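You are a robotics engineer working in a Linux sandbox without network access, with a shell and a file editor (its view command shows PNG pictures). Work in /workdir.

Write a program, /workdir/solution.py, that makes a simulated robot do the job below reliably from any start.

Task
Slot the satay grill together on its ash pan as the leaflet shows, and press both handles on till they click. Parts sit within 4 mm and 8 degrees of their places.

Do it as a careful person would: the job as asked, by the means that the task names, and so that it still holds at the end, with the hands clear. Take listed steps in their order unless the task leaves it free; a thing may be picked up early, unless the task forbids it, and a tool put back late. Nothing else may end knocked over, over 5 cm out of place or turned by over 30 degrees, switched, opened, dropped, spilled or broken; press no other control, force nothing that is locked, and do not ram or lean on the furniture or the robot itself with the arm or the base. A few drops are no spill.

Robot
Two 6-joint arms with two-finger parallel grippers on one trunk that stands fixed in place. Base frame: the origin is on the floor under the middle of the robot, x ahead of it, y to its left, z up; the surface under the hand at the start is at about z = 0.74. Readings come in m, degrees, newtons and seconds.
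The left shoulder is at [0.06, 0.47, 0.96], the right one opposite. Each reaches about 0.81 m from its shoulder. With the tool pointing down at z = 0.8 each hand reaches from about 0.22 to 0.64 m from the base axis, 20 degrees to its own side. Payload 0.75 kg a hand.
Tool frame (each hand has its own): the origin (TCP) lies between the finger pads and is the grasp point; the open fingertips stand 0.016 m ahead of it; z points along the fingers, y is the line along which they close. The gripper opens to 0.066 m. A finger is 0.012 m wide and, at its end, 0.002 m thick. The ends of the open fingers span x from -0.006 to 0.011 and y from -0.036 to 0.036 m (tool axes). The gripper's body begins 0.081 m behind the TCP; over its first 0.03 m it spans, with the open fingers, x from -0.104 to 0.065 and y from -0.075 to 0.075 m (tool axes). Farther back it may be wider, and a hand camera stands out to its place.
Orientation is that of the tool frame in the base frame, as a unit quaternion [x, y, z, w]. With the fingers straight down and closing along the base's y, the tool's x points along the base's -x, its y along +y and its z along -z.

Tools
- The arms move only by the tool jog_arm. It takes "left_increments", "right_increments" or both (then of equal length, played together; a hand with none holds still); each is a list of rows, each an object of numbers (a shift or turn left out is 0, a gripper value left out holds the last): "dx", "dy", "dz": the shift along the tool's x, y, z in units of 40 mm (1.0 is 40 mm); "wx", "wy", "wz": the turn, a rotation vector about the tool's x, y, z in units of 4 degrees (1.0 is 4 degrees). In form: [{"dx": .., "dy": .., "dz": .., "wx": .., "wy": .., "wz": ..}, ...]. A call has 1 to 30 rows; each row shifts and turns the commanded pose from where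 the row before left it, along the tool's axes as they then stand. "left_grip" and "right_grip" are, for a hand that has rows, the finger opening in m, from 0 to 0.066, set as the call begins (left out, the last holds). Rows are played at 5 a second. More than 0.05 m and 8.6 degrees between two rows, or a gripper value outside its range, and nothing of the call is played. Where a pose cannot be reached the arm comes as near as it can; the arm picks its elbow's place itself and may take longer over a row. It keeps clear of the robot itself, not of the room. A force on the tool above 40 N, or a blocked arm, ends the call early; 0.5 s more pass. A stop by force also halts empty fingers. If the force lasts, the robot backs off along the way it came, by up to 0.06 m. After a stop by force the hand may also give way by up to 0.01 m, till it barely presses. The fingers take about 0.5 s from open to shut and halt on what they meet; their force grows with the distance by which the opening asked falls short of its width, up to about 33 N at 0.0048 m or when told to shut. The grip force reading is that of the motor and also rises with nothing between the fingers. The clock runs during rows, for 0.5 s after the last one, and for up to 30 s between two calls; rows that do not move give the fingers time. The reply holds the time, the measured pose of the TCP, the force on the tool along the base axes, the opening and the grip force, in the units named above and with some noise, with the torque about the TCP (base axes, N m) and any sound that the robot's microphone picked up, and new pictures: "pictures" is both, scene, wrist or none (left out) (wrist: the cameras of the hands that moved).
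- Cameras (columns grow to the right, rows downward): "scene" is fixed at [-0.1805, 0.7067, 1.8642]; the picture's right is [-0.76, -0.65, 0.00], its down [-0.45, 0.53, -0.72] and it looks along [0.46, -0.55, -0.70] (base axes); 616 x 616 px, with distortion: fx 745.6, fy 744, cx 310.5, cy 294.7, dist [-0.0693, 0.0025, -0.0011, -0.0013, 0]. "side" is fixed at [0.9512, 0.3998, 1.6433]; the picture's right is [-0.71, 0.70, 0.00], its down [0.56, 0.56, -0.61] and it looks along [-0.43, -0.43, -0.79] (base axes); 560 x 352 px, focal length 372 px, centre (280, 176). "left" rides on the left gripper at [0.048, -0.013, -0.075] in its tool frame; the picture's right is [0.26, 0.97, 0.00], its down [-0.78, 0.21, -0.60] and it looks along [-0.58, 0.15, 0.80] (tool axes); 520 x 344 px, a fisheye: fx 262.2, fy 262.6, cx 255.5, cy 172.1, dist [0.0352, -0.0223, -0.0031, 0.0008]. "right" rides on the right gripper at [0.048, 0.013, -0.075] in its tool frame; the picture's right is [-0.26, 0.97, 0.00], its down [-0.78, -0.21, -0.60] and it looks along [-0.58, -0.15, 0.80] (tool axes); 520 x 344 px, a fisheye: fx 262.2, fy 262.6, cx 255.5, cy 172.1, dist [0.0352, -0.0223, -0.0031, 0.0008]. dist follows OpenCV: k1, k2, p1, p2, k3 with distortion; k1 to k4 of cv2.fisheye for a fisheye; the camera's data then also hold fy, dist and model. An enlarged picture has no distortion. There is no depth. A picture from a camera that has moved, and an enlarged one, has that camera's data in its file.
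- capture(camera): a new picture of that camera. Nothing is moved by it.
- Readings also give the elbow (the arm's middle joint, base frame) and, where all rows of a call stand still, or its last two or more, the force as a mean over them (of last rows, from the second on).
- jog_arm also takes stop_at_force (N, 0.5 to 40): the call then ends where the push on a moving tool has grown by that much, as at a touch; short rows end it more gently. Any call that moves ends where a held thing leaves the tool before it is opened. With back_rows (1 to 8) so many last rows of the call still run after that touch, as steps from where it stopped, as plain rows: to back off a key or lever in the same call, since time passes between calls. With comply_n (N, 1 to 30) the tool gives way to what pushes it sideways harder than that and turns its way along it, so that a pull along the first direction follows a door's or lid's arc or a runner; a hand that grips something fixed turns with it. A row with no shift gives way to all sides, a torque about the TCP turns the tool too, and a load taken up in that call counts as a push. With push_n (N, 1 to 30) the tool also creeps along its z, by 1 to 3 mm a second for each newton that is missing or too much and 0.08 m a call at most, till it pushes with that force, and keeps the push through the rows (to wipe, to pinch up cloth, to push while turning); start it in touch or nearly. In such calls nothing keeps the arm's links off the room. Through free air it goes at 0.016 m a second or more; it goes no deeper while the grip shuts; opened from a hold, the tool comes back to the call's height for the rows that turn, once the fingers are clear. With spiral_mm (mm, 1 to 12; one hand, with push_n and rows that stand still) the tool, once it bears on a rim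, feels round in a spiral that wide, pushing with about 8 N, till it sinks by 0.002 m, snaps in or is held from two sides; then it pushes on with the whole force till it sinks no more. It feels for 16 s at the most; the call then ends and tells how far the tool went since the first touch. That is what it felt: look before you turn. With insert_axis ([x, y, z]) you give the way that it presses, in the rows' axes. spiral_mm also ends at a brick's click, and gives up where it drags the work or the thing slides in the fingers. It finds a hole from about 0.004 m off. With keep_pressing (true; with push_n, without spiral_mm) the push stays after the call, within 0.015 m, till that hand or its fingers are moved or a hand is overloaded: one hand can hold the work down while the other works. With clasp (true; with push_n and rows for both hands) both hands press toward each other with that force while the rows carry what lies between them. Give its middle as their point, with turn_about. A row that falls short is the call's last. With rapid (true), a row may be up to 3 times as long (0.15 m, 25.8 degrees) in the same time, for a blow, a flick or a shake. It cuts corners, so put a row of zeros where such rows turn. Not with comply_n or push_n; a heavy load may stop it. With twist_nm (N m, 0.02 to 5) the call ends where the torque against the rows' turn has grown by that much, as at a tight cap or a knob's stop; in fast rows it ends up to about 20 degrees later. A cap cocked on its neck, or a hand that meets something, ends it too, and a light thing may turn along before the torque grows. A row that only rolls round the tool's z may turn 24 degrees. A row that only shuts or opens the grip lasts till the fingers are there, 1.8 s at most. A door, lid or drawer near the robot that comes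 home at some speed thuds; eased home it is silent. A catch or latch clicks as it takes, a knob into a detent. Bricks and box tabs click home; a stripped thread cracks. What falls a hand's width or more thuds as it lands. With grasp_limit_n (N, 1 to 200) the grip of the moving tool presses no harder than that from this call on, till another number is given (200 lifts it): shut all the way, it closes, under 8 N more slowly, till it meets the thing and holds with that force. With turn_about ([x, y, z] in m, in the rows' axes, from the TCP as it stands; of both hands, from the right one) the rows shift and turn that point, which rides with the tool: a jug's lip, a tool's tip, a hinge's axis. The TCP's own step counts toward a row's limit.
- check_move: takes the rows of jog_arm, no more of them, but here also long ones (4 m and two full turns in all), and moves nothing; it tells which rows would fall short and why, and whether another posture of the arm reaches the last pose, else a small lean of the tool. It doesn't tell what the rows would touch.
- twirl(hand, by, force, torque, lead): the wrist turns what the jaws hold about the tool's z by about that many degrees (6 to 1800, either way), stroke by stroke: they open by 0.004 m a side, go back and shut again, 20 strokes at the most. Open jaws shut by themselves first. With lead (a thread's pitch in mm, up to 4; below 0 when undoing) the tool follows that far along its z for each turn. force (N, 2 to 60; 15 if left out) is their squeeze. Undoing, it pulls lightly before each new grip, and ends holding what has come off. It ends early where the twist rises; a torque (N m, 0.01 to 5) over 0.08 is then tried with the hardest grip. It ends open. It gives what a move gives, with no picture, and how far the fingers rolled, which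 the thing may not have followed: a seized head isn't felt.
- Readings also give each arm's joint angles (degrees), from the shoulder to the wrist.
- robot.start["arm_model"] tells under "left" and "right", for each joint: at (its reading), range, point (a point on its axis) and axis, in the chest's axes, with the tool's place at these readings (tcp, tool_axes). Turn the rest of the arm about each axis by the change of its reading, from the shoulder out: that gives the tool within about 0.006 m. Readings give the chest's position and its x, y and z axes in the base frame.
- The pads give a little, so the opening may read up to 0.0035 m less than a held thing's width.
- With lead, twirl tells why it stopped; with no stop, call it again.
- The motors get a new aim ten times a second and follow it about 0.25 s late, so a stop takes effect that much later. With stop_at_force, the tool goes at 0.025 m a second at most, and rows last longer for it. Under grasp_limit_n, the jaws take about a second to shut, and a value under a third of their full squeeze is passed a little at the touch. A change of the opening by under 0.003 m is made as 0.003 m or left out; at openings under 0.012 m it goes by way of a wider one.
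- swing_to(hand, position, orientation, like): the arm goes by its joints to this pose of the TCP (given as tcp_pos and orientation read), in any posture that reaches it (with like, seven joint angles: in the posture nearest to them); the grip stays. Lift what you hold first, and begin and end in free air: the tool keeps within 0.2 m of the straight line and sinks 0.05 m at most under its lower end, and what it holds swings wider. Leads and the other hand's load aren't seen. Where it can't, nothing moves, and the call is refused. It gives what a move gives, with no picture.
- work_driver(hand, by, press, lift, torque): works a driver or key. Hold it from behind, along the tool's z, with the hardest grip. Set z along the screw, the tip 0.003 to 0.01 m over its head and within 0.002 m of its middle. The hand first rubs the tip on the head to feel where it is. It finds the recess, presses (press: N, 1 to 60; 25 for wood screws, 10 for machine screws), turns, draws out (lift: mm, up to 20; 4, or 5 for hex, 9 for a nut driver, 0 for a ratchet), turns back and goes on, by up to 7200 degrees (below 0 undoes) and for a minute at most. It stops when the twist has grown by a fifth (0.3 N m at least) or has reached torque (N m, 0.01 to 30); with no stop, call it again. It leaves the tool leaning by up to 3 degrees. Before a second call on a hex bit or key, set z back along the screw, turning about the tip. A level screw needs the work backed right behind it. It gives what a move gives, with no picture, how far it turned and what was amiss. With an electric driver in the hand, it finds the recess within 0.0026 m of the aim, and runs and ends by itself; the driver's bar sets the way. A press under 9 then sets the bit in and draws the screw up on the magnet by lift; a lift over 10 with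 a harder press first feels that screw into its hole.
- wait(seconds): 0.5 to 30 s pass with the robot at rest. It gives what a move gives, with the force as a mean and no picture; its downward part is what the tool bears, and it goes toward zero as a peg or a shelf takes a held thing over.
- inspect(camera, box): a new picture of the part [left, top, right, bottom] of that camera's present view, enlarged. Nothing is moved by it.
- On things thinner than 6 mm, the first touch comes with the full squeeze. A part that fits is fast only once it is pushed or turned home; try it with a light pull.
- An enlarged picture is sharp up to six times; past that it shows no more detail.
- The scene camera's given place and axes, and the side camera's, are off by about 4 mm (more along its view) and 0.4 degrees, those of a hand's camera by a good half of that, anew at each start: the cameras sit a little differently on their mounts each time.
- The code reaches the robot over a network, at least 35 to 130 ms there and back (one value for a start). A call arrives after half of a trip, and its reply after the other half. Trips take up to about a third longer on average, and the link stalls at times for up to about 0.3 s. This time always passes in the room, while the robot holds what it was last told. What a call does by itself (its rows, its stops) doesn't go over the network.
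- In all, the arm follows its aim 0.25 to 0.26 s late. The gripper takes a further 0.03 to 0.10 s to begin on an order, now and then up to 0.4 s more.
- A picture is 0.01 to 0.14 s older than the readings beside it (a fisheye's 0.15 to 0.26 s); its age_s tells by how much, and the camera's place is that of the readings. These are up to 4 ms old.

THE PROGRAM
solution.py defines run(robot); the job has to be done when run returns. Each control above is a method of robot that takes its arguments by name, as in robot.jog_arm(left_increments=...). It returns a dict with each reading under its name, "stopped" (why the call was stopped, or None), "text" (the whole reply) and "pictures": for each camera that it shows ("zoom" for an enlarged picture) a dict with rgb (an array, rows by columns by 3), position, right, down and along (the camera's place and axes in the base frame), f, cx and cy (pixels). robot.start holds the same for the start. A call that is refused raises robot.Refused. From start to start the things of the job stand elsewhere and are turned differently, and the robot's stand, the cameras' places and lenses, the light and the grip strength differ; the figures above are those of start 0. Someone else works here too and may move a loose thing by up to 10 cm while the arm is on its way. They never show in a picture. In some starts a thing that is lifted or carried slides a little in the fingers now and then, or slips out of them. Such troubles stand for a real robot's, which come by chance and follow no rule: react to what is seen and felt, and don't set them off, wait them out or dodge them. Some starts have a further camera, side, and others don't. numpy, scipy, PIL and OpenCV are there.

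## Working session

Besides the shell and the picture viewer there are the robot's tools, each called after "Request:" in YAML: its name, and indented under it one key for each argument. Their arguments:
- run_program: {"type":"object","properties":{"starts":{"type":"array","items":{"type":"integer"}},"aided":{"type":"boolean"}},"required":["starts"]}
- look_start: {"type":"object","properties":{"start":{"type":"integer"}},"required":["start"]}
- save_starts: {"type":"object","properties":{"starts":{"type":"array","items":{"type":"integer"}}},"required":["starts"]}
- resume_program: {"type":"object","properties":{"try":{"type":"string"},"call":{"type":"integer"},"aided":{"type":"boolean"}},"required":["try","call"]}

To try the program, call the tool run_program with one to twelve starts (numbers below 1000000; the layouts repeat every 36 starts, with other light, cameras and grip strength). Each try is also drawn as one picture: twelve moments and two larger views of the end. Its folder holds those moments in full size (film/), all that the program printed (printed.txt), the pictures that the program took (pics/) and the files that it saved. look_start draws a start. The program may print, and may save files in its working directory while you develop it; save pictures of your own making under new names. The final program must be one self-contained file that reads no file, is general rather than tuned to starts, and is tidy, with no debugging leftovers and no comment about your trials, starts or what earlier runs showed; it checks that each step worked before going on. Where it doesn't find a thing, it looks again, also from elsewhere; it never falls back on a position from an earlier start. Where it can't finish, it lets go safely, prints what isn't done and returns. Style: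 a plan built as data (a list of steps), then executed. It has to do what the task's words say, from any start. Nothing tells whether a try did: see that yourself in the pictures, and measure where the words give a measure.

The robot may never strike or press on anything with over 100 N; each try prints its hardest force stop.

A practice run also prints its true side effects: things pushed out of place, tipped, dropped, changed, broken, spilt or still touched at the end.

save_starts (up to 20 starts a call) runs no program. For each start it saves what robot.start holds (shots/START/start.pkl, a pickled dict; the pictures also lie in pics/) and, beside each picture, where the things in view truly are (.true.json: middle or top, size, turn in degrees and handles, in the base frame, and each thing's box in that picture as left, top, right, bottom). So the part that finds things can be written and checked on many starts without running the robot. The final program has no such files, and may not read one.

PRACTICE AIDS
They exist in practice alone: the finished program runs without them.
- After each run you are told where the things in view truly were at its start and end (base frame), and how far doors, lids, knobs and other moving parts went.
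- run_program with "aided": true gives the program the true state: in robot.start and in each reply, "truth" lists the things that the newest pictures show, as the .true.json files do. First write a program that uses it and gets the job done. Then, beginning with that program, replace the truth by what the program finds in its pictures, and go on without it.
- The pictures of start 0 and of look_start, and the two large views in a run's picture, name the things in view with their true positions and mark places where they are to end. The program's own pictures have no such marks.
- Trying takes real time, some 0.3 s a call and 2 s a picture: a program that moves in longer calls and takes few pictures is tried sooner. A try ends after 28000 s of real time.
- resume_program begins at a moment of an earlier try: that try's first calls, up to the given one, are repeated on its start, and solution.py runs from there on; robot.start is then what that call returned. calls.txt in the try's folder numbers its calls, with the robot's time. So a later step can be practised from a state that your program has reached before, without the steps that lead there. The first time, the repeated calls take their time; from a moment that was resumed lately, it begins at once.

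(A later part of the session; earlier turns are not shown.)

```bash
cd /workdir; cat src/50_cell.py src/60_grips.py
```

```text
# --------------------------------------------------------------------- the work place

def tool_pose(place, heading=0, lean=0, spin=0):
    """The tool pointing down, leant forward towards a heading, and spun about its own axis."""
    return pose(place, turn(Z, heading) @ turn(Y, 180 - lean) @ turn(Z, spin))


# Hand poses for the calibration: along the board, height, heading, lean, spin and opening.
SURVEY = [(0.25, 0.22, 0, 0, 0, 0.066), (0.22, 0.20, 45, 5, 45, 0.04), (0.14, 0.20, 85, 30, 100, 0.02),
          (0.05, 0.20, 50, 40, 150, 0.066), (0.08, 0.19, 0, 30, 70, 0.03), (0.06, 0.19, 30, 10, -10, 0.066)]
# Poses of a hand's camera that show the origin a little above the picture's middle, clear of the fingers.
VIEWPOINTS = np.array([tool_pose((0, 0, 0), heading, lean, spin) @ pose(-distance * Z) @ turned(X, -10)
                       for heading in range(0, 360, 20) for lean in (10, 28, 45, 62)
                       for spin in range(0, 360, 45) for distance in (0.21, 0.28, 0.36)])
FIXED_DOUBT, HAND_DOUBT = spread(0.7, 0.01), spread(1.5, 0.3)


class Cell:
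    """The robot, the things in front of it, and the means to look at them and to move among them."""

    def __init__(self, robot):
        self.robot = robot
        self.arms = [Arm(robot, name) for name in HANDS]
        self.cameras = {name: Frame(camera_pose(picture), doubt=spread(5, 0.4))
                        for name, picture in robot.start["pictures"].items() if name not in HANDS}
        self.fixed_cameras = list(self.cameras)
        self.cameras.update({arm.name: arm.camera for arm in self.arms})
        self.lenses = {name: View(robot.start["pictures"][name], frame) for name, frame in self.cameras.items()}
        self.board = Frame(pose((0.5, 0, BOARD_TOP)), shape=BOARD)
        self.pan = Frame(pose((*np.multiply(NEST, MM), 0)), self.board, PAN)
        self.table, self.keep_out = (Frame(pose(), self.board, shape, traced=False) for shape in (TABLE, KEEP_OUT))
        self.leaflet = Frame(pose((0.19, 0, TABLE.high[2])), self.board, LEAFLET, traced=False)
        self.parts = [Frame(pose((x * MM, y * MM, 0), turn(Z, yaw)), self.board, SHAPES[kind], kind=kind)
                      for kind, x, y, yaw in RACKS]

    def other(self, arm):
        return self.arms[1 - self.arms.index(arm)]

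    def things(self):
        return [self.board, self.pan, self.table, self.keep_out, self.leaflet] + self.parts

    def limbs(self):
        return [body for arm in self.arms for body in arm.gripper + arm.links]

    def bodies(self):
        return self.things() + self.limbs()

    # Pictures.

    def picture(self, camera):
        return View(self.robot.capture(camera=camera)["pictures"][camera], self.cameras[camera])

    def close_up(self, camera, centre, radius):
        """An enlarged picture of the ball around centre, cut from inside the camera's view."""
        lens = self.lenses[camera]
        half = lens.focal[0] * np.arctan(radius / np.linalg.norm(centre - lens.frame.pose[:3, 3]))
        half = np.clip(half, lens.size[0] / 12, lens.size[1] * (0.42 if lens.fisheye else 0.49))
        room = lens.size / 2 * (np.array([0.75, 0.9]) if lens.fisheye else 1) - half
        middle = np.clip(lens.project(centre), lens.size / 2 - room, lens.size / 2 + room)
        box = np.r_[middle - half, middle + half].astype(int).tolist()
        return View(self.robot.inspect(camera=camera, box=box)["pictures"]["zoom"], lens.frame)

    def look(self, arms, centre, radius):
        """Pictures of the ball around centre from these hands and from the fixed cameras."""
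        for arm in arms:
            if not arm.still:
                arm.rest()
        views = [self.picture(arm.name) if np.linalg.norm(arm.camera.pose[:3, 3] - centre) < 1.6 * radius or arm.held
                 else self.close_up(arm.name, centre, radius) for arm in arms]
        return views + [self.close_up(name, centre, radius).frozen([], FIXED_DOUBT) for name in self.fixed_cameras]

    def measure(self, views, arms, doubts):
        """Fit these hands, and the things whose doubts are given, to fresh views."""
        lenses = [view.frame for view in views if view.frame.parent is None]
        doubts = {**doubts, **{arm.hand: arm.doubt() for arm in arms}, **{frame: FIXED_DOUBT for frame in lenses}}
        for frame, doubt in doubts.items():
            frame.doubt = doubt
        for arm in arms:
            arm.hand.local = arm.modelled(arm.joints, arm.errors)
        fit(views, self.bodies(), list(doubts), guesses=24, rounds=4)
        for arm, view in zip(arms, views):
            if arm.trim is None and view.match > 0.6 and view.seen > 40:
                arm.calibrate()
            arm.believe_sighting()

    # Calibration.

    def find_board(self):
        """Find the board in the fixed cameras, then set those cameras right by it."""
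        views, found = [self.picture(name) for name in self.fixed_cameras], []
        for x, y, yaw in itertools.product(np.arange(0.40, 0.65, 0.04), np.arange(-0.18, 0.16, 0.04), (0,)):
            self.board.local, self.board.doubt = pose((x, y, BOARD_TOP), turn(Z, yaw)), spread((15, 15, 1), (0.2, 0.2, 2))
            found.append((fit(views[:1], self.bodies(), [self.board], guesses=4), self.board.local))
        best = max(found, key=lambda f: f[0])[1]
        self.board.local = pose((*best[:2, 3], BOARD_TOP), turn(Z, np.arctan2(best[1, 0], best[0, 0]) / DEG))
        for name, view in zip(self.fixed_cameras, views):
            view.frame.doubt = spread(10, 0.6)
            fit([view], self.bodies(), [view.frame], self.things(), guesses=30)
        if views[0].match < 0.4:
            raise Trouble("the kitting board is not in sight")
        for name, view in zip(self.fixed_cameras, views):
            closer = [self.close_up(name, apply(self.board.pose, (0, y, 0.02)), 0.2) for y in (-0.28, 0, 0.28)]
            view.frame.doubt = spread(4, 0.2)
            fit(closer, self.bodies(), [view.frame], self.things())
            log('fixed camera', name, [(round(v.seen), round(v.match, 2)) for v in [view] + closer])
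        self.find_leaflet(views)

    def find_leaflet(self, views):
        """Find where the leaflet stands behind the board, so as to keep clear of it."""
        others, found = [body for body in self.bodies() if body is not self.leaflet], []
        for x, y in itertools.product((0.2, 0.25), np.arange(-0.16, 0.17, 0.04)):
            trial = Frame(pose((x, y, TABLE.high[2])), self.board, LEAFLET, spread((20, 20, 2), (0.2, 0.5, 6)))
            found.append((fit(views, others + [trial], [trial]), trial.local))
        self.leaflet.local = max(found, key=lambda f: f[0])[1]
        log('leaflet', mmdeg(untwist(self.leaflet.local)))

    def calibrate(self, arm):
        """Learn the camera's seat from the fingers, and the arm's errors from views of the board."""
        shots = []
        for y, height, heading, lean, spin, opening in SURVEY:
            place = apply(self.board.pose, (-0.08, arm.side * y, height))
            tries = (tool_pose(place + share * (arm.shoulder - place) * (1, 1, 0), -arm.side * heading, lean, -arm.side * spin)
                     for share in np.arange(0, 0.5, 0.02))
            self.travel(arm, arm.joints_for(next(T for T in tries if arm.stretch(T) < 0.57)), grip=opening)
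            shots.append((arm.joints, arm.opening, self.picture(arm.name)))
        arm.camera.doubt = spread(2, 0.25)
        for q, opening, view in shots * 2:
            arm.posture(q, opening)
            arm.camera.doubt = arm.camera.doubt + spread(0.1, 0.005)
            fit([view], arm.gripper, [arm.camera])
        log('mount', arm.name, arm.camera.local[:3, 3] / MM, [round(v.match, 2) for _, _, v in shots])

        def sight(shot):
            arm.joints, opening, view = shot
            arm.posture(arm.joints, opening)
            arm.hand.doubt = arm.doubt() + spread(1.5, 0.3)
            return fit([view], self.bodies(), [arm.hand], self.things(), guesses=60, rounds=5)

        for shot in sorted(shots, key=sight, reverse=True):
            sight(shot)
            log('  sight', round(shot[2].seen), round(shot[2].match, 2), mmdeg(untwist(inverse(arm.modelled(arm.joints, arm.errors)) @ arm.hand.local)))
            if shot[2].match > 0.55:
                arm.calibrate()
        arm.read(arm.reply)
        log('errors', arm.errors[:6], mmdeg(arm.errors[6:12]), mmdeg(arm.errors[12:]))
        if len(arm.sightings) < 3:
            raise Trouble(f"the {arm.name} hand's camera does not make out the board")

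    # Moving among the things.

    def room(self, arm, q, opening=None, ignore=(), enough=0.03):
        """The clearance that the arm and its load would have at these joint angles."""
        other = self.other(arm)
        movers = arm.gripper + arm.links + ([arm.held] if arm.held else [])
        arm.posture(q, arm.opening if opening is None else opening)
        least = clearance([b for b in movers if b not in ignore],
                          [b for b in self.things() + other.gripper + other.links if b not in movers and b not in ignore], enough)
        arm.posture(arm.joints, arm.opening)
        return least

    def route(self, arm, goal, ignore=(), margin=0.025):
        """Rows of joint angles that lead to the goal clear of everything, or None."""
        ends = [(arm.chain(q)[-1], self.room(arm, q, ignore=ignore)) for q in (arm.joints, goal)]
        if ends[1][1] < 0:
            return None

        def leg(a, b):
            marks = [arm.chain(a + (b - a) * share)[-1] for share in np.linspace(0, 1, 7)]
            rows = 6 * max(max(np.divide(gap(A, B), (0.042, 7.5))) for A, B in zip(marks, marks[1:]))
            return [a + (b - a) * share for share in eased(rows)] if rows > 1e-6 else []

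        def clear(q):
            T = arm.chain(q)[-1]
            needed = min([margin] + [room - MM + 0.1 * max(gap(T, end)[0] - 0.03, 0) for end, room in ends])
            return self.room(arm, q, ignore=ignore, enough=margin + MM) >= needed

        lifts = sorted(itertools.product((0, 7, 15, 28), repeat=2), key=sum)
        up = np.array([0, -1, 0, 0, 0.3, 0])
        detours = [[arm.joints + up * a, goal + up * b] for a, b in lifts]
        detours += [[a, np.r_[RESTING[:5], (a[5] + b[5]) / 2], b] for a, b in detours]
        for stations in detours:
            stations = [arm.joints, *np.clip(stations, *JOINT_RANGE.T), goal]
            path = [q for a, b in zip(stations, stations[1:]) for q in leg(a, b)] or [goal]
            if all(clear(q) and clear((q + last) / 2) for q, last in zip(path, [arm.joints] + path)):
                return path
        return None

    def travel(self, arm, goal, **options):
        """Go to joint angles through free air; the other arm makes way if it has to."""
        arm.trim = None
        for _ in range(4):
            path = self.route(arm, goal)
            other = self.other(arm)
            if path is None and np.abs(other.joints - RESTING)[:3].max() > 5:
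                other.follow(self.route(other, np.r_[RESTING[:5], other.joints[5]]) or [other.joints])
                path = self.route(arm, goal)
            if path is None:
                raise Trouble(f"the {arm.name} arm finds no free way")
            stopped = arm.follow(path, **options)
            log('travel', arm.name, len(path), 'err', arm.joints - goal, stopped or '')
            if not stopped:
                return
        raise Trouble(f"the {arm.name} arm is held up")

    def withdraw(self):
        """Bring the empty hands out of the way."""
        for arm in self.arms:
            if not arm.held and np.abs(arm.joints - RESTING)[:5].max() > 5:
                self.travel(arm, np.r_[RESTING[:5], arm.joints[5]])

    def glide(self, arm, goal, pace=0.012, within=1.2 * MM, point=(0, 0, 0), tries=4, **options):
        """Move straight through free air till a point that rides with the tool is where it should be."""
        for k in range(tries):
            stopped = arm.follow(arm.line(goal, pace), **options)
            miss = gap(arm.hand.pose @ pose(point), goal @ pose(point))
            if miss[0] < within and miss[1] < 600 * within:
                break
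        log('glide', arm.name, k + 1, 'miss %.2f mm %.2f deg' % (miss[0] / MM, miss[1]), stopped or '')

    def aim_camera(self, arm, points, dislike, postures=()):
        """Bring an arm's camera to where it sees these points, from a direction that is little disliked.

        The arm keeps clear of the given postures of the other one. Tells whether it found such a place.
        """
        other, centre = self.other(arm), (points.min(0) + points.max(0)) / 2
        eyes = np.concatenate([pose(centre) @ VIEWPOINTS, [arm.camera.pose]])
        tools, offsets = eyes @ inverse(arm.camera.local), eyes[:, :3, 3] - centre
        joints = arm.joints_for(tools)
        costs = (arm.strain(tools) + 8 * np.linalg.norm(offsets, axis=1) + dislike(unit(offsets))
                 + np.sqrt(np.abs(joints - arm.joints).max(1) / 150))
        best, choice, free = np.inf, None, 0
        for k in np.argsort(costs)[:300]:
            if costs[k] >= best or free > 30:
                break
            rooms = []
            for q in [*postures, other.joints]:
                other.posture(q, other.opening)
                rooms.append(self.room(arm, joints[k], WIDE_OPEN) if min(rooms, default=1) >= 0.03 else 0)
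            if min(rooms) >= 0.03:
                arm.posture(joints[k], WIDE_OPEN)
                cost, free = costs[k] + 6 * (1 - visible(self.lenses[arm.name], self.bodies(), points).mean()), free + 1
                arm.posture(arm.joints, arm.opening)
                if cost < best:
                    best, choice = cost, k
        log('aim', arm.name, best, free, offsets[choice] if choice is not None else None)
        if choice is not None and (choice < len(VIEWPOINTS) or arm.opening < WIDE_OPEN - 4 * MM):
            self.travel(arm, joints[choice])
            if arm.opening < WIDE_OPEN - 4 * MM:
                arm.rest(2, grip=WIDE_OPEN)
        return choice is not None


# ------------------------------------------------------------------------------ grips

Grips = namedtuple("Grips", "poses widths costs")
FINGERTIP, FINGER_HALF_WIDTH = np.array([3, 0, 16.5]) * MM, 6.0
# The gripper as balls in the tool's x-z plane: x, z and radius.
BALLS = np.array([(3, 9, 9), (0, -15, 17), (0, -48, 30), (0, -95, 42), (48, -90, 30), (-72, -114, 42),
                  (0, -160, 40), (0, -205, 48)]) * MM


def face_grips(shape, points):
    """Grips on a plate's faces at these points, from every side on which its edge is near."""
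    for (x, z), lean in itertools.product(points, range(-180, 180, 10)):
        T = tool_pose((x * MM, 0, z * MM), 0, lean)
        tip, behind = shape.outside(apply(T, np.outer((13, -42), Z * MM))).min(1)
        if tip < 0.1 * MM and behind > 2.5 * MM:
            yield T, 3, 0


def tip_grips(points, leans, heading, width, cost=0.0):
    """Grips that bring the lower corner of the fingertips to the height of these points."""
    for (x, z), lean in itertools.product(points, leans):
        height = z + FINGER_HALF_WIDTH * abs(np.sin(lean * DEG))
        yield tool_pose((x * MM, 0, height * MM), heading, lean) @ pose(-FINGERTIP * Z), width, cost


def end_grips(shape, width, cost):
    """Grips on both ends of a block, from all round."""
    for lean in range(-180, 180, 15):
        yield tool_pose(shape.middle, 90, lean) @ pose(-12 * MM * Z), width, cost


def collect(kind, *lists):
    """Each grip with the hand either way round. It costs the more, the harder the part's weight turns it."""
    rows = [(T @ flip @ pose(-FINGERTIP * X), width * MM, cost)
            for T, width, cost in itertools.chain(*lists) for flip in HALF_TURNS]
    poses, widths, costs = map(np.array, zip(*rows))
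    offsets = (poses @ pose(12 * MM * Z + FINGERTIP * X))[:, 0, 3]
    return Grips(poses, widths, costs + (offsets / 0.06) ** 2 + (offsets * WEIGHTS[kind] / 0.075) ** 4)


def mirrored(*points):
    return sorted({(s * x, z) for x, z in points for s in SIGNS})


GRIPS = {kind: collect(kind, *lists) for kind, lists in {
    "end plate": [face_grips(SHAPES["end plate"], mirrored((0, 93), (9, 93), (31, 64), (52, 28), (0, 11)))],
    "dividing plate": [face_grips(SHAPES["dividing plate"], mirrored((0, 52), (15, 52), (31, 52), (52, 28), (0, 11)))],
    "side plate": [face_grips(SHAPES["side plate"], mirrored((0, 55), (18, 57), (27, 56), (36, 55), (45, 56), (54, 57)))],
    "grate": [tip_grips(mirrored((0, 29), (0, 34), (8, 34)), range(-45, 46, 3), 0, 4),
              tip_grips([(0, 29), (0, 34)], range(-45, 46, 3), 90, 28, 1.0)],
    "bar": [tip_grips(mirrored((0, 1.4), (14, 1.4), (28, 1.4), (48, 1.4)), range(-56, 57, 8), 0, 8)],
    "handle": [tip_grips([(0, 6)], range(-48, 49, 6), 0, 22), end_grips(SHAPES["handle"], 60, 4.0)],
}.items()}


def way_out(tools):
    """The direction nearest to straight up in which open fingers come off a part."""
    across = tools[..., :3, 1]
    return unit(Z - across * across[..., 2:] - 0.05 * tools[..., :3, 2] * np.abs(across[..., 2:]))


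def crowding(first, second):
    """For each pair out of two stacks of grips on one part, how much the two hands are in each other's way."""
    a, b = (np.einsum("nij,bj->nbi", poses[:, :3], np.c_[np.insert(BALLS[:, :2], 1, 0, 1), np.ones(len(BALLS))])
            for poses in (first, second))
    room = np.min([cdist(a[:, i], b[:, j]) - BALLS[i, 2] - BALLS[j, 2]
                   for i, j in itertools.product(range(len(BALLS)), repeat=2)], 0)
    return np.where(room > 6 * MM, (12 * MM / np.maximum(room, MM)) ** 2, np.inf)


Hold = namedtuple("Hold", "arm part where grip width opening")


class Holds:
    """What it costs one arm to hold a part at each of some poses (rows) by each of some grips (columns).

    At first only the arm's reach is counted. Whether the hand has room is checked on demand.
    """

    def __init__(self, cell, arm, part, grips, places, surcharges, rises):
        self.cell, self.arm, self.part, self.grips, self.places = cell, arm, part, grips, np.array(places)
        tools = (self.places[:, None] @ grips.poses).reshape(-1, 4, 4)
        raised = tools.copy()
        raised[:, :3, 3] += way_out(tools) * np.repeat(np.broadcast_to(rises, len(places)), len(grips.poses))[:, None]
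        lowest = (tools[:, 2, [0, 2]] @ BALLS[:, :2].T - BALLS[:, 2])[:, 3:].min(1) + tools[:, 2, 3] - BOARD_TOP
        costs = np.maximum(arm.strain(tools), arm.strain(raised)) + 1.5 * (1 + tools[:, 2, 2])
        costs += np.where(lowest > 0, np.maximum(1 - lowest / 0.06, 0) * 2, np.inf)
        self.costs = costs.reshape(len(places), -1) + np.reshape(surcharges, (-1, 1)) + grips.costs / 2
        self.openings = {}

    def confirm(self, row, column):
        """Tells whether this cost already takes the room into account; from now on it does."""
        if (row, column) in self.openings:
            return True
        cell, arm, place, width = self.cell, self.arm, self.places[row], self.grips.widths[column]
        q = arm.joints_for(place @ self.grips.poses[column])
        bulk = [body for body in arm.gripper + arm.links if body not in arm.tips]
        gone = [self.part] + cell.other(arm).gripper + cell.other(arm).links
        self.openings[row, column], surcharge = None, np.inf
        room = min(cell.room(arm, q, min(width + 14 * MM, WIDE_OPEN), gone + arm.tips, 15 * MM), clearance(
            [Frame(self.grips.poses[column], shape=PALM)], [Frame(pose(), shape=self.part.shape)]))
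        if room > 4 * MM:
            for play, least, price in ((28, 0.7, 0), (21, 0.7, 0.1), (14, 0.7, 0.4), (9, 0.7, 1.2), (5, 0.5, 4), (4, -2, 12)):
                opening = min(width + play * MM, WIDE_OPEN)
                if cell.room(arm, q, opening + play * MM / 4, gone + bulk, 2 * MM) > least * MM:
                    self.openings[row, column], surcharge = opening, price + (6 * MM / room) ** 2
                    break
        self.costs[row, column] += surcharge
        return False

    def best(self, column):
        return self, self.costs[:, column].argmin(), column

    def hold(self, row, column):
        return Hold(self.arm, self.part, self.places[row], self.grips.poses[column], self.grips.widths[column],
                    self.openings[row, column])


class InHand:
    """The hold that an arm already has on a part, as a table with one entry that costs nothing."""

    def __init__(self, arm):
        self.arm, self.costs = arm, np.zeros((1, 1))
        self.grips = Grips(inverse(arm.held.local)[None], np.array([arm.held_width]), np.zeros(1))

    def confirm(self, row, column):
        return True

    def best(self, column):
        return self, 0, column


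# Poses of a part's middle, from the board's, at which one hand may pass it to the other.
MEETINGS = np.array([pose((x, y, z), turn(Z, yaw) @ turn(X, tilt) @ turn(Y, roll))
                     for x, y, z in ((-0.12, 0, 0.15), (-0.12, 0.08, 0.15), (-0.11, 0.04, 0.23))
                     for yaw in range(0, 360, 20) for tilt in (0, -30, 30) for roll in range(-180, 180, 20)])


class Meetings:
    """What it costs to pass a part from each grip of one arm (rows) to each grip of the other (columns).

    At first only the room for the two hands is counted. A place to meet is sought on demand.
    """

    def __init__(self, cell, part, source, seat):
        self.cell, self.part, self.tables, self.arm = cell, part, (source, seat), seat.arm
        self.places = cell.board.pose @ MEETINGS @ pose(-part.shape.middle)
        self.costs, self.found, self.strains = crowding(source.grips.poses, seat.grips.poses), {}, {}

    def strain(self, table, column):
        if (table, column) not in self.strains:
            tools = self.places @ table.grips.poses[column]
            self.strains[table, column] = table.arm.strain(tools) + np.maximum(0.5 + tools[:, 2, 2], 0) ** 2
        return self.strains[table, column]

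    def confirm(self, row, column):
        if (row, column) in self.found:
            return True
        source, seat = self.tables
        giver, taker = source.arm, seat.arm
        strains = self.strain(source, row) + self.strain(seat, column) + 0.05 * (1 - self.places[:, 2, 2])
        self.found[row, column], surcharge = None, np.inf
        for k in np.argsort(strains)[:8]:
            giver.posture(giver.joints_for(self.places[k] @ source.grips.poses[row]), 0.025)
            things = [thing for thing in self.cell.things() if thing is not self.part]
            free = (clearance(giver.gripper + giver.links + [Frame(self.places[k], shape=self.part.shape)], things) > 0.02
                    and self.cell.room(taker, taker.joints_for(self.places[k] @ seat.grips.poses[column]), 0.025,
                                       [self.part], 7 * MM) > 6 * MM)
            giver.posture(giver.joints, giver.opening)
            if free:
                self.found[row, column], surcharge = self.places[k], strains[k]
                break
        self.costs[row, column] += surcharge
        return False

    def hold(self, row, column):
        grips = self.tables[1].grips
        return Hold(self.arm, self.part, self.found[row, column], grips.poses[column], grips.widths[column],
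                    min(grips.widths[column] + 0.022, WIDE_OPEN))


# Ways to get a part from its source to its seat. Each gives its least cost and the holds along it.

def directly(source, seat):
    costs = source.costs.min(0) + seat.costs.min(0)
    return costs.min(), [source.best(costs.argmin()), seat.best(costs.argmin())]


def hand_to_hand(source, meetings, seat):
    costs = source.costs.min(0)[:, None] + meetings.costs + seat.costs.min(0)
    first, second = np.unravel_index(costs.argmin(), costs.shape)
    return costs.min() + 2.5, [source.best(first), (meetings, first, second), seat.best(second)]


def by_the_board(source, down, up, seat):
    there, onward = source.costs.min(0) + down.costs, up.costs + seat.costs.min(0)
    costs = there.min(1) + onward.min(1)
    spot = costs.argmin()
    first, second = there[spot].argmin(), onward[spot].argmin()
    return costs.min() + 2.5, [source.best(first), (down, spot, first), (up, spot, second), seat.best(second)]


def cheapest(ways):
    """The holds along the cheapest of these ways, each given as a function and its arguments."""
    queue = [(0, k) for k in range(len(ways))]
    while queue and queue[0][0] < 80:
        _, k = heapq.heappop(queue)
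        cost, entries = ways[k][0](*ways[k][1:])
        entries_by_effort = sorted(entries[::-1], key=lambda entry: isinstance(entry[0], Meetings))
        if cost < 80 and (not queue or cost <= queue[0][0]) and all(t.confirm(*at) for t, *at in entries_by_effort):
            if entries[0][0] is not entries[1][0]: log('way', ways[k][0].__name__, round(cost, 1), describe(entries))
            return [table.hold(*at) for table, *at in entries if not isinstance(table, InHand)]
        heapq.heappush(queue, (cost, k))
    return None
```

```bash
cd /workdir; cat src/70_plan.py src/75_stock.py src/80_job.py
```

```text
# ---------------------------------------------------------------------------- the plan

# A step puts one part at its place on the pan (millimetres, and degrees about the upright),
# into or onto its supports, which are earlier steps.
Step = namedtuple("Step", "name kind place yaw supports")
SIDE_FOOT = PAN_FLOOR + SLOT_FLOOR - SIDE_SLOT
TAB_TOP = PAN_FLOOR + SHAPES["end plate"].high[2] / MM
CROSS_PLATES = ("right end plate", "left end plate", "dividing plate")
SIDE_PLATES = ("far side plate", "near side plate")

PLAN = [
    Step("right end plate", "end plate", (0, -CHANNEL_Y, PAN_FLOOR), 0, ()),
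    Step("left end plate", "end plate", (0, CHANNEL_Y, PAN_FLOOR), 0, ()),
    Step("dividing plate", "dividing plate", (0, 0, PAN_FLOOR), 0, ()),
    Step("far side plate", "side plate", (SLOT_X, 0, SIDE_FOOT), 90, CROSS_PLATES),
    Step("near side plate", "side plate", (-SLOT_X, 0, SIDE_FOOT), 90, CROSS_PLATES),
    Step("right grate", "grate", (0, -CHANNEL_Y / 2, PAN_FLOOR), 90, SIDE_PLATES),
    Step("left grate", "grate", (0, CHANNEL_Y / 2, PAN_FLOOR), 90, SIDE_PLATES),
    Step("middle bar", "bar", (0, 0, SIDE_FOOT + NOTCH_FLOOR), 0, SIDE_PLATES),
    Step("inner left bar", "bar", (0, BAR_PITCH, SIDE_FOOT + NOTCH_FLOOR), 0, SIDE_PLATES),
    Step("outer left bar", "bar", (0, 2 * BAR_PITCH, SIDE_FOOT + NOTCH_FLOOR), 0, SIDE_PLATES),
    Step("inner right bar", "bar", (0, -BAR_PITCH, SIDE_FOOT + NOTCH_FLOOR), 0, SIDE_PLATES),
    Step("outer right bar", "bar", (0, -2 * BAR_PITCH, SIDE_FOOT + NOTCH_FLOOR), 0, SIDE_PLATES),
    Step("right handle", "handle", (0, -CHANNEL_Y, TAB_TOP - HANDLE_SLOT), 0, ("right end plate",)),
    Step("left handle", "handle", (0, CHANNEL_Y, TAB_TOP - HANDLE_SLOT), 0, ("left end plate",)),
]
STEPS = {step.name: step for step in PLAN}
KIT = Counter(step.kind for step in PLAN)

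# How each kind goes in: the height above its place at which it first meets its guides, the heights
# at which to check that it has not caught on an edge, and how far to wiggle it if it has.
Entry = namedtuple("Entry", "height checks wiggle")
ENTRIES = {"end plate": Entry(14, (4,), (0, 2.2)), "dividing plate": Entry(14, (4,), (0, 2.2)),
           "side plate": Entry(60, (53, 40, 28, 14), (1.5, 1.5)), "grate": Entry(84, (79, 71, 57, 38, 18), (2.2, 2.2)),
           "bar": Entry(5, (), (0, 2)), "handle": Entry(HANDLE_SLOT, (HANDLE_SLOT - 4,), (1, 2.5))}

# Where the arm is too short to set a part right down, it may let it slide the last bit between
# its guides. These are the choices: lean, height above the place, and cost.
RELEASES = {kind: [(0, 0, 0)] for kind in KIT}
RELEASES["side plate"] += [(s * lean, lift, cost) for s in SIGNS
                           for lean, lift, cost in ((3, 12, 4), (6, 22, 7), (9, 25, 10), (12, 27, 16))]
RELEASES["grate"] += [(0, lift, 1 + lift / 4) for lift in (6, 12, 20, 30, 40)]
# Spots on the board where one hand may lay a part down for the other, or for another grip.
SPOTS = [(-112, y) for y in range(-200, 121, 40)] + [(x, y) for x in (-40, 40) for y in (-190, -260)]


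def leant(degrees, height):
    """A plate leant about a line at this height above its lower edge."""
    return pose(height * MM * Z) @ turned(X, degrees) @ pose(-height * MM * Z)


def unrolled(part):
    """The pose of a bar, rolled about its length till its top looks up."""
    T = part.pose
    return part.shape.spun(T, turned(X, -np.arctan2(T[2, 1], T[2, 2]) / DEG))


def free_spots(cell, part):
    """Poses in which a part can be laid on the board, clear of all else."""
    others = [thing for thing in cell.parts + [cell.pan] if thing is not part]
    for (x, y), yaw in itertools.product(SPOTS, range(0, 180, 15)):
        T = pose((x * MM, y * MM, 0), turn(Z, yaw))
        ghost = Frame(shifted(T, 4 * MM * Z), cell.board, part.shape)
        if (apply(T, 0.8 * part.shape.box)[:, 0].min() > BOARD.low[0]
                and clearance([ghost], others, 13 * MM) > 12 * MM and clearance([ghost], [cell.board], 4 * MM) > 3.5 * MM):
            yield from (cell.board.pose @ T @ half for half in HALF_TURNS)


def sources(cell, part):
    """The tables of holds by which the arms can take a part where it is."""
    for arm in cell.arms:
        if arm.held is part:
            return [InHand(arm)]
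    places, costs = [unrolled(part) if part.kind == "bar" else part.pose], [0]
    if part.kind == "side plate":
        leans = np.arange(-12, 13, 3)
        places, costs = [part.pose @ leant(lean, 10) for lean in leans], np.abs(leans) / 3
    return [Holds(cell, arm, part, GRIPS[part.kind], places, costs, 0.04) for arm in cell.arms]


def choose_way(cell, step, seat, parts):
    """The holds by which one of these parts is best brought to the step's seat, or None."""
    options = [(seat @ pose(lift * MM * Z) @ leant(lean, SIDE_SLOT + 4) @ half, cost, (ENTRIES[step.kind].height - lift + 10) * MM)
               for lean, lift, cost in RELEASES[step.kind] for half in HALF_TURNS]
    starts = [(source, part) for part in parts for source in sources(cell, part) if source.costs.min() < 80]
    if not starts:
        return None
    if len(parts) > 1:
        easiest = cheapest([(directly, source, source) for source, _ in starts])
        return easiest and choose_way(cell, step, seat, [easiest[0].part])
    part, grips, ways = parts[0], GRIPS[step.kind], []
    seats = {arm: Holds(cell, arm, part, grips, *zip(*options)) for arm in cell.arms}
    spots = [] if "plate" in step.kind else list(free_spots(cell, part))
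    ups = {arm: Holds(cell, arm, part, grips, spots, 0, 0.04) for arm in cell.arms if spots}
    for source, _ in starts:
        arm, other, held = source.arm, cell.other(source.arm), isinstance(source, InHand)
        ways.append((directly, source, Holds(cell, arm, part, source.grips, *zip(*options)) if held else seats[arm]))
        ways.append((hand_to_hand, source, Meetings(cell, part, source, seats[other]), seats[other]))
        if spots:
            down = Holds(cell, arm, part, source.grips, spots, 0, 0.04) if held else ups[arm]
            ways += [(by_the_board, source, down, ups[taker], seats[taker]) for taker in cell.arms]
    return cheapest(ways)


# -------------------------------------------------------------------------- the stock

# Middles of the patches of the table that are searched for parts: first the right half, then all of it.
RIGHT_HALF = [(-0.1, -0.21), (0.08, -0.21), (0.08, -0.38), (-0.1, -0.38)]
WHOLE_TABLE = [(x, y) for y in (-0.48, -0.3, -0.1, 0.1, 0.3, 0.42) for x in (-0.13, 0.13)]
PATCH = np.array([(x, y, 0.01) for x in np.linspace(-0.1, 0.1, 5) for y in np.linspace(-0.1, 0.1, 5)])


class Stock:
    """Keeps track of the parts that lie about."""

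    def __init__(self, cell, fitted):
        self.cell, self.fitted = cell, fitted

    def loose(self, kind=None):
        taken = [*self.fitted.values(), *(arm.held for arm in self.cell.arms)]
        return [part for part in self.cell.parts if part not in taken and kind in (None, part.kind)]

    def missing(self):
        return KIT - Counter(part.kind for part in self.cell.parts)

    def peer(self, points, dislike):
        """A lasting view of some points from the nearer free hand."""
        cell = self.cell
        arm = min(cell.arms, key=lambda arm: (arm.held is not None, np.linalg.norm(arm.shoulder - points.mean(0))))
        cell.aim_camera(arm, points, dislike)
        arm.rest()
        view = cell.picture(arm.name)
        cell.measure([view], [arm], {})
        return view.frozen(cell.limbs(), HAND_DOUBT)

    def search(self, patches):
        """Look these patches over, forget the parts that are gone from there, and find those that are missing."""
        cell = self.cell
        centres = apply(cell.board.pose, np.c_[patches, np.zeros(len(patches))])
        views = [self.peer(centre + PATCH, lambda d: 4 * (1 - d[:, 2])) for centre in centres]
        cell.withdraw()
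        views += [cell.close_up(name, centre, 0.16).frozen(cell.limbs(), FIXED_DOUBT)
                  for centre in centres for name in cell.fixed_cameras]
        for part in self.loose():
            before, part.doubt = part.local, level_doubt(part.pose, 1.5, 1)
            fit(views, cell.things(), [part], [part])
            if part.seen > 10 and part.match < 0.35:
                log('forget', part.kind, part.pose[:3, 3] / MM, part.seen, part.match)
                cell.parts.remove(part)
            part.local = before
        low = np.maximum(centres.min(0) - (0.15, 0.15, 0.012), cell.board.pose[:3, 3] + TABLE.low - 0.02)
        for kind in ("grate", "side plate", "end plate", "dividing plate", "handle", "bar"):
            if self.missing()[kind]:
                hunt = Hunt(kind, views, cell.things(), low, centres.max(0) + (0.19, 0.16, 0.05))
                for _ in range(self.missing()[kind] + 3):
                    part = hunt.next() if self.missing()[kind] else None
                    if part:
                        cell.parts.append(part)
                        if kind == "handle":
                            self.find_slot(part, views)
        snap('stock', views[:4], cell.things())

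    def find_slot(self, handle, views):
        """Roll a handle's model till its slot is where the real one is; look at its sides if need be."""
        rolls = sorted((handle.shape.spun(handle.pose, roll) for roll in ROLLS), key=lambda T: -T[2, 2])
        for T in rolls[:0:-1]:
            shades = np.array([slot_shade(view, self.cell.things(), T) for view in views])
            if np.isnan(shades).all() and abs(T[:3, 2] @ handle.pose[:3, 2]) > 0.7:
                wish = unit(Z - T[:3, 2])
                view = self.peer(apply(T, np.outer((-15, 0, 15), X * MM)), lambda d: 8 * (1 - d @ wish))
                shades = np.array([slot_shade(view, self.cell.things(), T)])
            log('slot', T[2, 2], shades)
            if (shades > 0.12).sum() > (shades < 0.06).sum():
                handle.local = T
                return
        handle.local = rolls[0]

    def complete(self, near=None):
        """Find the parts that are not known: round a point if one is given, and farther afield while any lack."""
        rounds = [RIGHT_HALF, WHOLE_TABLE]
        if near is not None:
            x, y, _ = apply(inverse(self.cell.board.pose), near)
            rounds[0] = [(x - 0.05, y - 0.04), (x + 0.05, y), (x - 0.03, y + 0.05)]
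        for patches in rounds:
            if self.missing():
                self.search(patches)


# ----------------------------------------------------------------------------- the job

def misplacement(part, T):
    """How far a part is from a pose, and by what angle, whichever way round it may be."""
    middle = pose(part.shape.middle)
    return min((gap(part.pose @ middle @ same, T @ middle) for same in SAME[part.kind]), key=lambda miss: miss[1])


def slip_doubt(part, millimetres=1.5, degrees=2.5):
    """Doubt about a part that may have slid and turned between the pads."""
    return carried(spread((millimetres, 0.4, millimetres), (0.8, degrees, 0.8)), part.local)


def nearest_edge(part, point):
    edges = apply(part.pose, part.shape.skin)
    return edges[np.linalg.norm(edges - point, axis=1).argmin()]


class Fitter:
    """Carries out the steps of the plan."""

    def __init__(self, robot):
        self.cell, self.fitted = Cell(robot), {}
        self.stock = Stock(self.cell, self.fitted)
        self.work = None

    def prepare(self):
        cell = self.cell
        cell.withdraw()
        cell.find_board()
        for arm in cell.arms:
            cell.calibrate(arm)
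            cell.withdraw()
        self.stock.complete()

    # Where a part belongs.

    def place(self, step):
        return self.cell.pan.pose @ pose(np.multiply(step.place, MM), turn(Z, step.yaw))

    def seat(self, step):
        """The step's place, moved along with its supports as they truly stand."""
        place = self.place(step)
        if not step.supports:
            return place
        points, shifts = [], []
        for name in step.supports:
            support, due = self.fitted[name], self.place(STEPS[name])
            stands = min((support.pose @ half for half in HALF_TURNS), key=lambda T: gap(T, due)[1])
            if len(step.supports) == 1:
                return stands @ inverse(due) @ place
            point = np.clip(apply(inverse(due) @ place, ENTRIES[step.kind].height * MM * Z), support.shape.low, support.shape.high)
            points.append((apply(due, point) - place[:3, 3]) * (1, 1, 0))
            shifts.append(apply(stands, point) - apply(due, point))
        yaw = np.cross(points, shifts)[:, 2].sum() / np.square(points).sum()
        return shifted(place, np.mean(shifts, 0) * (1, 1, 0)) @ turned(Z, yaw / DEG)

    def engaged(self, step, part):
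        """Tells whether a part is already between the guides of the step's seat."""
        x, y, z = (apply(inverse(self.place(step)) @ part.pose, part.shape.middle) - part.shape.middle) / MM
        return np.hypot(x, y) < 8 and -3 < z < ENTRIES[step.kind].height - 3.5 and misplacement(part, self.place(step))[1] < 9

    # Looking.

    def observe(self, arms, part, doubt, centre, others=()):
        """Measure these hands, a part, and the fitted parts that matter to it. Tells whether the part was seen."""
        cell, before = self.cell, part.local
        views = cell.look(arms, centre, max(0.075, 0.6 * np.linalg.norm(part.shape.high - part.shape.low)) + 0.02)
        doubts = {self.fitted[name]: spread((1.2, 0.5, 0.4), (1.0, 0.3, 0.5)) for name in others}
        cell.measure(views, arms, {**doubts, part: doubt, cell.pan: level_doubt(cell.pan.pose, 0.2, 0.05, 0.01, 0.01)})
        if part.match < 0.6:
            first = part.local, part.seen, part.match
            part.local, part.doubt = before, 16 * doubt
            fit(views, cell.bodies(), [part], [part], guesses=80, rounds=5)
            if part.match < first[2] + 0.1:
                part.local, part.seen, part.match = first
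        log('  see', part.kind, round(part.seen), round(part.match, 2), mmdeg(untwist(inverse(before) @ part.local)), [(round(v.seen), round(v.match, 2)) for v in views], 'trim', *[(arm.hand.pose - arm.modelled(arm.joints, arm.errors))[:3, 3] / MM for arm in arms])
        snap(part.kind, views, cell.bodies())
        return part.match > 0.45

    def lose(self, part):
        """Forget a part that is not where it was thought to be, and seek it from there."""
        log('LOST', part.kind)
        self.cell.parts.remove(part)
        self.work = None
        self.stock.complete(part.pose[:3, 3])

    # Handling.

    def grasp(self, hold):
        """Shut the fingers on a part, which lines it up with the pads."""
        arm, part = hold.arm, hold.part
        arm.rest(4, grip=0)
        log('grasp', arm.name, part.kind, arm.opening / MM, mmdeg(untwist(inverse(arm.hand.pose) @ hold.where @ hold.grip)))
        if not max(hold.width - 4 * MM, hold.width / 2) < arm.opening < hold.width + 4 * MM:
            arm.rest(3, grip=hold.opening)
            raise Trouble(f"the {arm.name} hand does not get hold of the {part.kind}")
        miss = untwist(inverse(arm.hand.pose) @ hold.where @ hold.grip)
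        part.parent, part.local = arm.hand, twist(miss * (1, 0, 1, 0, 1, 0)) @ inverse(hold.grip)
        arm.held, arm.held_width, self.work = part, hold.width, part

    def release(self, arm, opening):
        if arm.held.parent is arm.hand:
            arm.held.attach(None)
        arm.held = None
        arm.rest(3, grip=opening)

    def back_away(self, arm, direction):
        """Move straight on till the hand and its load are clear of everything, or the arm is at its end."""
        goal = start = arm.hand.pose
        for length in np.arange(0.004, 0.16, 0.004):
            T = shifted(start, length * direction)
            if arm.strain(T) > max(12, arm.strain(start)):
                break
            goal = T
            if all(self.cell.room(arm, arm.joints_for(T), opening, enough=0.02) >= 0.02 for opening in (0, None)):
                break
        arm.follow(arm.line(goal, 0.01), free=False)

    def close_in(self, hold, direction, watchers, doubt):
        """Bring the open fingers round a part, looking on the way. Gives the hold as it has then to be."""
        cell, arm, part = self.cell, hold.arm, hold.part
        offset = inverse(part.pose) @ hold.where
        opening = min(hold.opening + 2 * abs((inverse(offset @ hold.grip) @ hold.grip)[1, 3]), WIDE_OPEN)
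        cell.travel(arm, arm.joints_for(shifted(hold.where @ hold.grip, 0.045 * direction)), grip=opening)
        if not self.observe([arm] + watchers, part, doubt, apply(part.pose, part.shape.middle)):
            return None
        tool = part.pose @ offset @ hold.grip
        if max(np.divide(gap(tool, hold.where @ hold.grip), (0.008, 6))) > 1 + 2 * len(watchers):
            raise Trouble(f"the {part.kind} has moved")
        cell.glide(arm, shifted(tool, 0.033 * direction), within=3 * MM)
        arm.follow(arm.line(shifted(tool, 8 * MM * direction), 0.01), free=False)
        cell.glide(arm, tool, 0.005, 2 * MM, tries=2, free=False)
        return hold._replace(where=part.pose @ offset)

    def pick(self, step, hold):
        part, out = hold.part, way_out(hold.where @ hold.grip)
        final = self.close_in(hold, out, [], level_doubt(part.pose, 2, 2, 0.4, 0.6))
        if final is None:
            return self.lose(part)
        self.grasp(final)
        if not self.engaged(step, part):
            self.back_away(hold.arm, Z)

    def hand_over(self, hold):
        cell, part, taker = self.cell, hold.part, hold.arm
        giver = cell.other(taker)
        cell.travel(giver, giver.joints_for(hold.where @ inverse(part.local)))
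        giver.rest()
        final = self.close_in(hold._replace(where=part.pose), -(part.pose @ hold.grip)[:3, 2], [giver], slip_doubt(part))
        if final is None:
            raise Trouble(f"the {part.kind} is not seen in the {giver.name} hand")
        self.grasp(final)
        self.release(giver, giver.held_width + 0.022)
        self.back_away(giver, -giver.hand.pose[:3, 2])

    def lower(self, arm, goal, entry):
        """Let the held part down to the goal, and wiggle it where it catches. Tells whether it got there."""
        part = arm.held

        def tool(x, y, height):
            return shifted(goal @ pose((x * MM, y * MM, 0)), height * MM * Z) @ inverse(part.local)

        def above(height):
            log('  down', round(height), mmdeg(untwist(inverse(goal) @ part.pose)), arm.reply[arm.name + '_force'])
            return (part.pose[2, 3] - goal[2, 3]) / MM - max(height, 0)

        for height in [h for h in entry.checks if 2 < h < (part.pose - goal)[2, 3] / MM] + [-1.5]:
            arm.follow(arm.line(tool(0, 0, height), 0.004), free=False)
            for size in (1, 1.5):
                if above(height) > 2.2:
                    phases = np.linspace(0, 4 * np.pi, 27)[1:]
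                    loops = np.c_[np.cos(phases), np.sin(phases)] * np.minimum(1.6 * np.sin(phases / 4), 1)[:, None]
                    arm.follow([arm.joints_for(tool(*xy, height - size)) for xy in loops * entry.wiggle * size], free=False)
                else:
                    break
            else:
                if above(height) > 2.2:
                    return False
        return True

    def put_down(self, hold):
        cell, arm, part = self.cell, hold.arm, hold.part
        cell.travel(arm, arm.joints_for(shifted(hold.where, 0.025 * Z) @ hold.grip))
        self.observe([arm], part, slip_doubt(part), part.pose[:3, 3])
        self.lower(arm, hold.where, Entry(0, (8,), (0, 0)))
        self.release(arm, hold.opening)
        part.local = hold.where
        self.back_away(arm, way_out(arm.hand.pose))

    def put_in(self, step, hold):
        """Bring the held part over its seat, line it up by sight, let it down, and let go."""
        cell, arm, part = self.cell, hold.arm, hold.part
        watcher, offset, entry = cell.other(arm), inverse(self.seat(step)) @ hold.where, ENTRIES[step.kind]
        entry = Entry(entry.height - offset[2, 3] / MM, np.subtract(entry.checks, offset[2, 3] / MM), entry.wiggle)
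        mouth = entry.height * MM * Z
        if not self.engaged(step, part):
            cell.travel(arm, arm.joints_for(shifted(hold.where, mouth + 0.013 * Z) @ hold.grip))
            arm.rest()
        lower_edges = apply(part.pose, part.shape.skin[part.shape.skin[:, 2] < 0.02][::4])
        arms = [arm, watcher][:1 + cell.aim_camera(watcher, lower_edges, lambda d: 5 * (d[:, 2] - 0.6) ** 2,
                                                   [arm.joints_for(hold.where @ hold.grip)])]
        for attempt in range(5):
            self.observe(arms, part, slip_doubt(part), hold.where[:3, 3] + mouth, step.supports)
            slid = max(np.divide(gap(inverse(part.local), hold.grip), (0.008, 6)))
            goal = self.seat(step) @ offset
            if not self.engaged(step, part):
                if slid > 1:
                    raise Trouble(f"the {part.kind} has slid in the fingers")
                cell.glide(arm, shifted(goal, mouth + 4 * MM * Z) @ inverse(part.local), 0.005, 2 * MM, part.local[:3, 3], 2)
            if step.kind == "handle": dump((self, step, hold, goal, arms), f'handle_{len(_R[0].log) - 1}.pkl')
            if self.lower(arm, goal, entry):
                break
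            arm.follow(arm.line(shifted(arm.hand.pose, 0.01 * Z), 0.005), free=False)
        else:
            raise Trouble(f"the {step.name} does not go in")
        arm.rest(2)
        self.release(arm, hold.opening)
        part.local = min((self.seat(step) @ half for half in HALF_TURNS), key=lambda T: gap(T, goal)[1])
        self.back_away(arm, way_out(arm.hand.pose))
        if not self.observe(arms, part, spread(1.5, 1.5), apply(part.pose, part.shape.middle), step.supports):
            return self.lose(part)
        distance, angle = misplacement(part, self.place(step))
        log('PLACED', step.name, '%.1f mm %.1f deg' % (distance / MM, angle), mmdeg(untwist(inverse(cell.pan.pose) @ part.pose))[:3])
        if distance < 2.5 * MM and angle < 4:
            self.fitted[step.name], self.work = part, None

    def advance(self, step):
        """Do the next thing that brings a part for this step nearer to its seat."""
        if not self.work and not self.stock.loose(step.kind):
            self.stock.complete()
        holds = choose_way(self.cell, step, self.seat(step), [self.work] if self.work else self.stock.loose(step.kind))
        if not holds:
            raise Trouble(f"no {step.kind} can be brought to its place")
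        hold = holds[0]
        if self.cell.other(hold.arm).held:
            self.hand_over(hold)
        elif not hold.arm.held:
            self.pick(step, hold)
        elif len(holds) > 1:
            self.put_down(hold)
        else:
            self.put_in(step, hold)

    def recover(self):
        """After a trouble: take note of what has slipped out of a hand, and get the hands free."""
        for arm in self.cell.arms:
            part = arm.held
            if part and arm.opening < 0.4 * arm.held_width:
                self.release(arm, 0.02)
                self.back_away(arm, Z)
                self.lose(part)
            elif self.cell.room(arm, arm.joints) < 0.01:
                self.back_away(arm, Z)

    def carry_out(self, step):
        troubles = 0
        for _ in range(16):
            dump(self, f'state_{len(_R[0].log) - 1}.pkl')
            try:
                self.advance(step)
            except Trouble as trouble:
                log('TROUBLE', trouble)
                troubles += 1
                if troubles > 3:
                    raise
                self.recover()
            if step.name in self.fitted:
                return
        raise Trouble(f"the {step.name} does not come to sit")
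```

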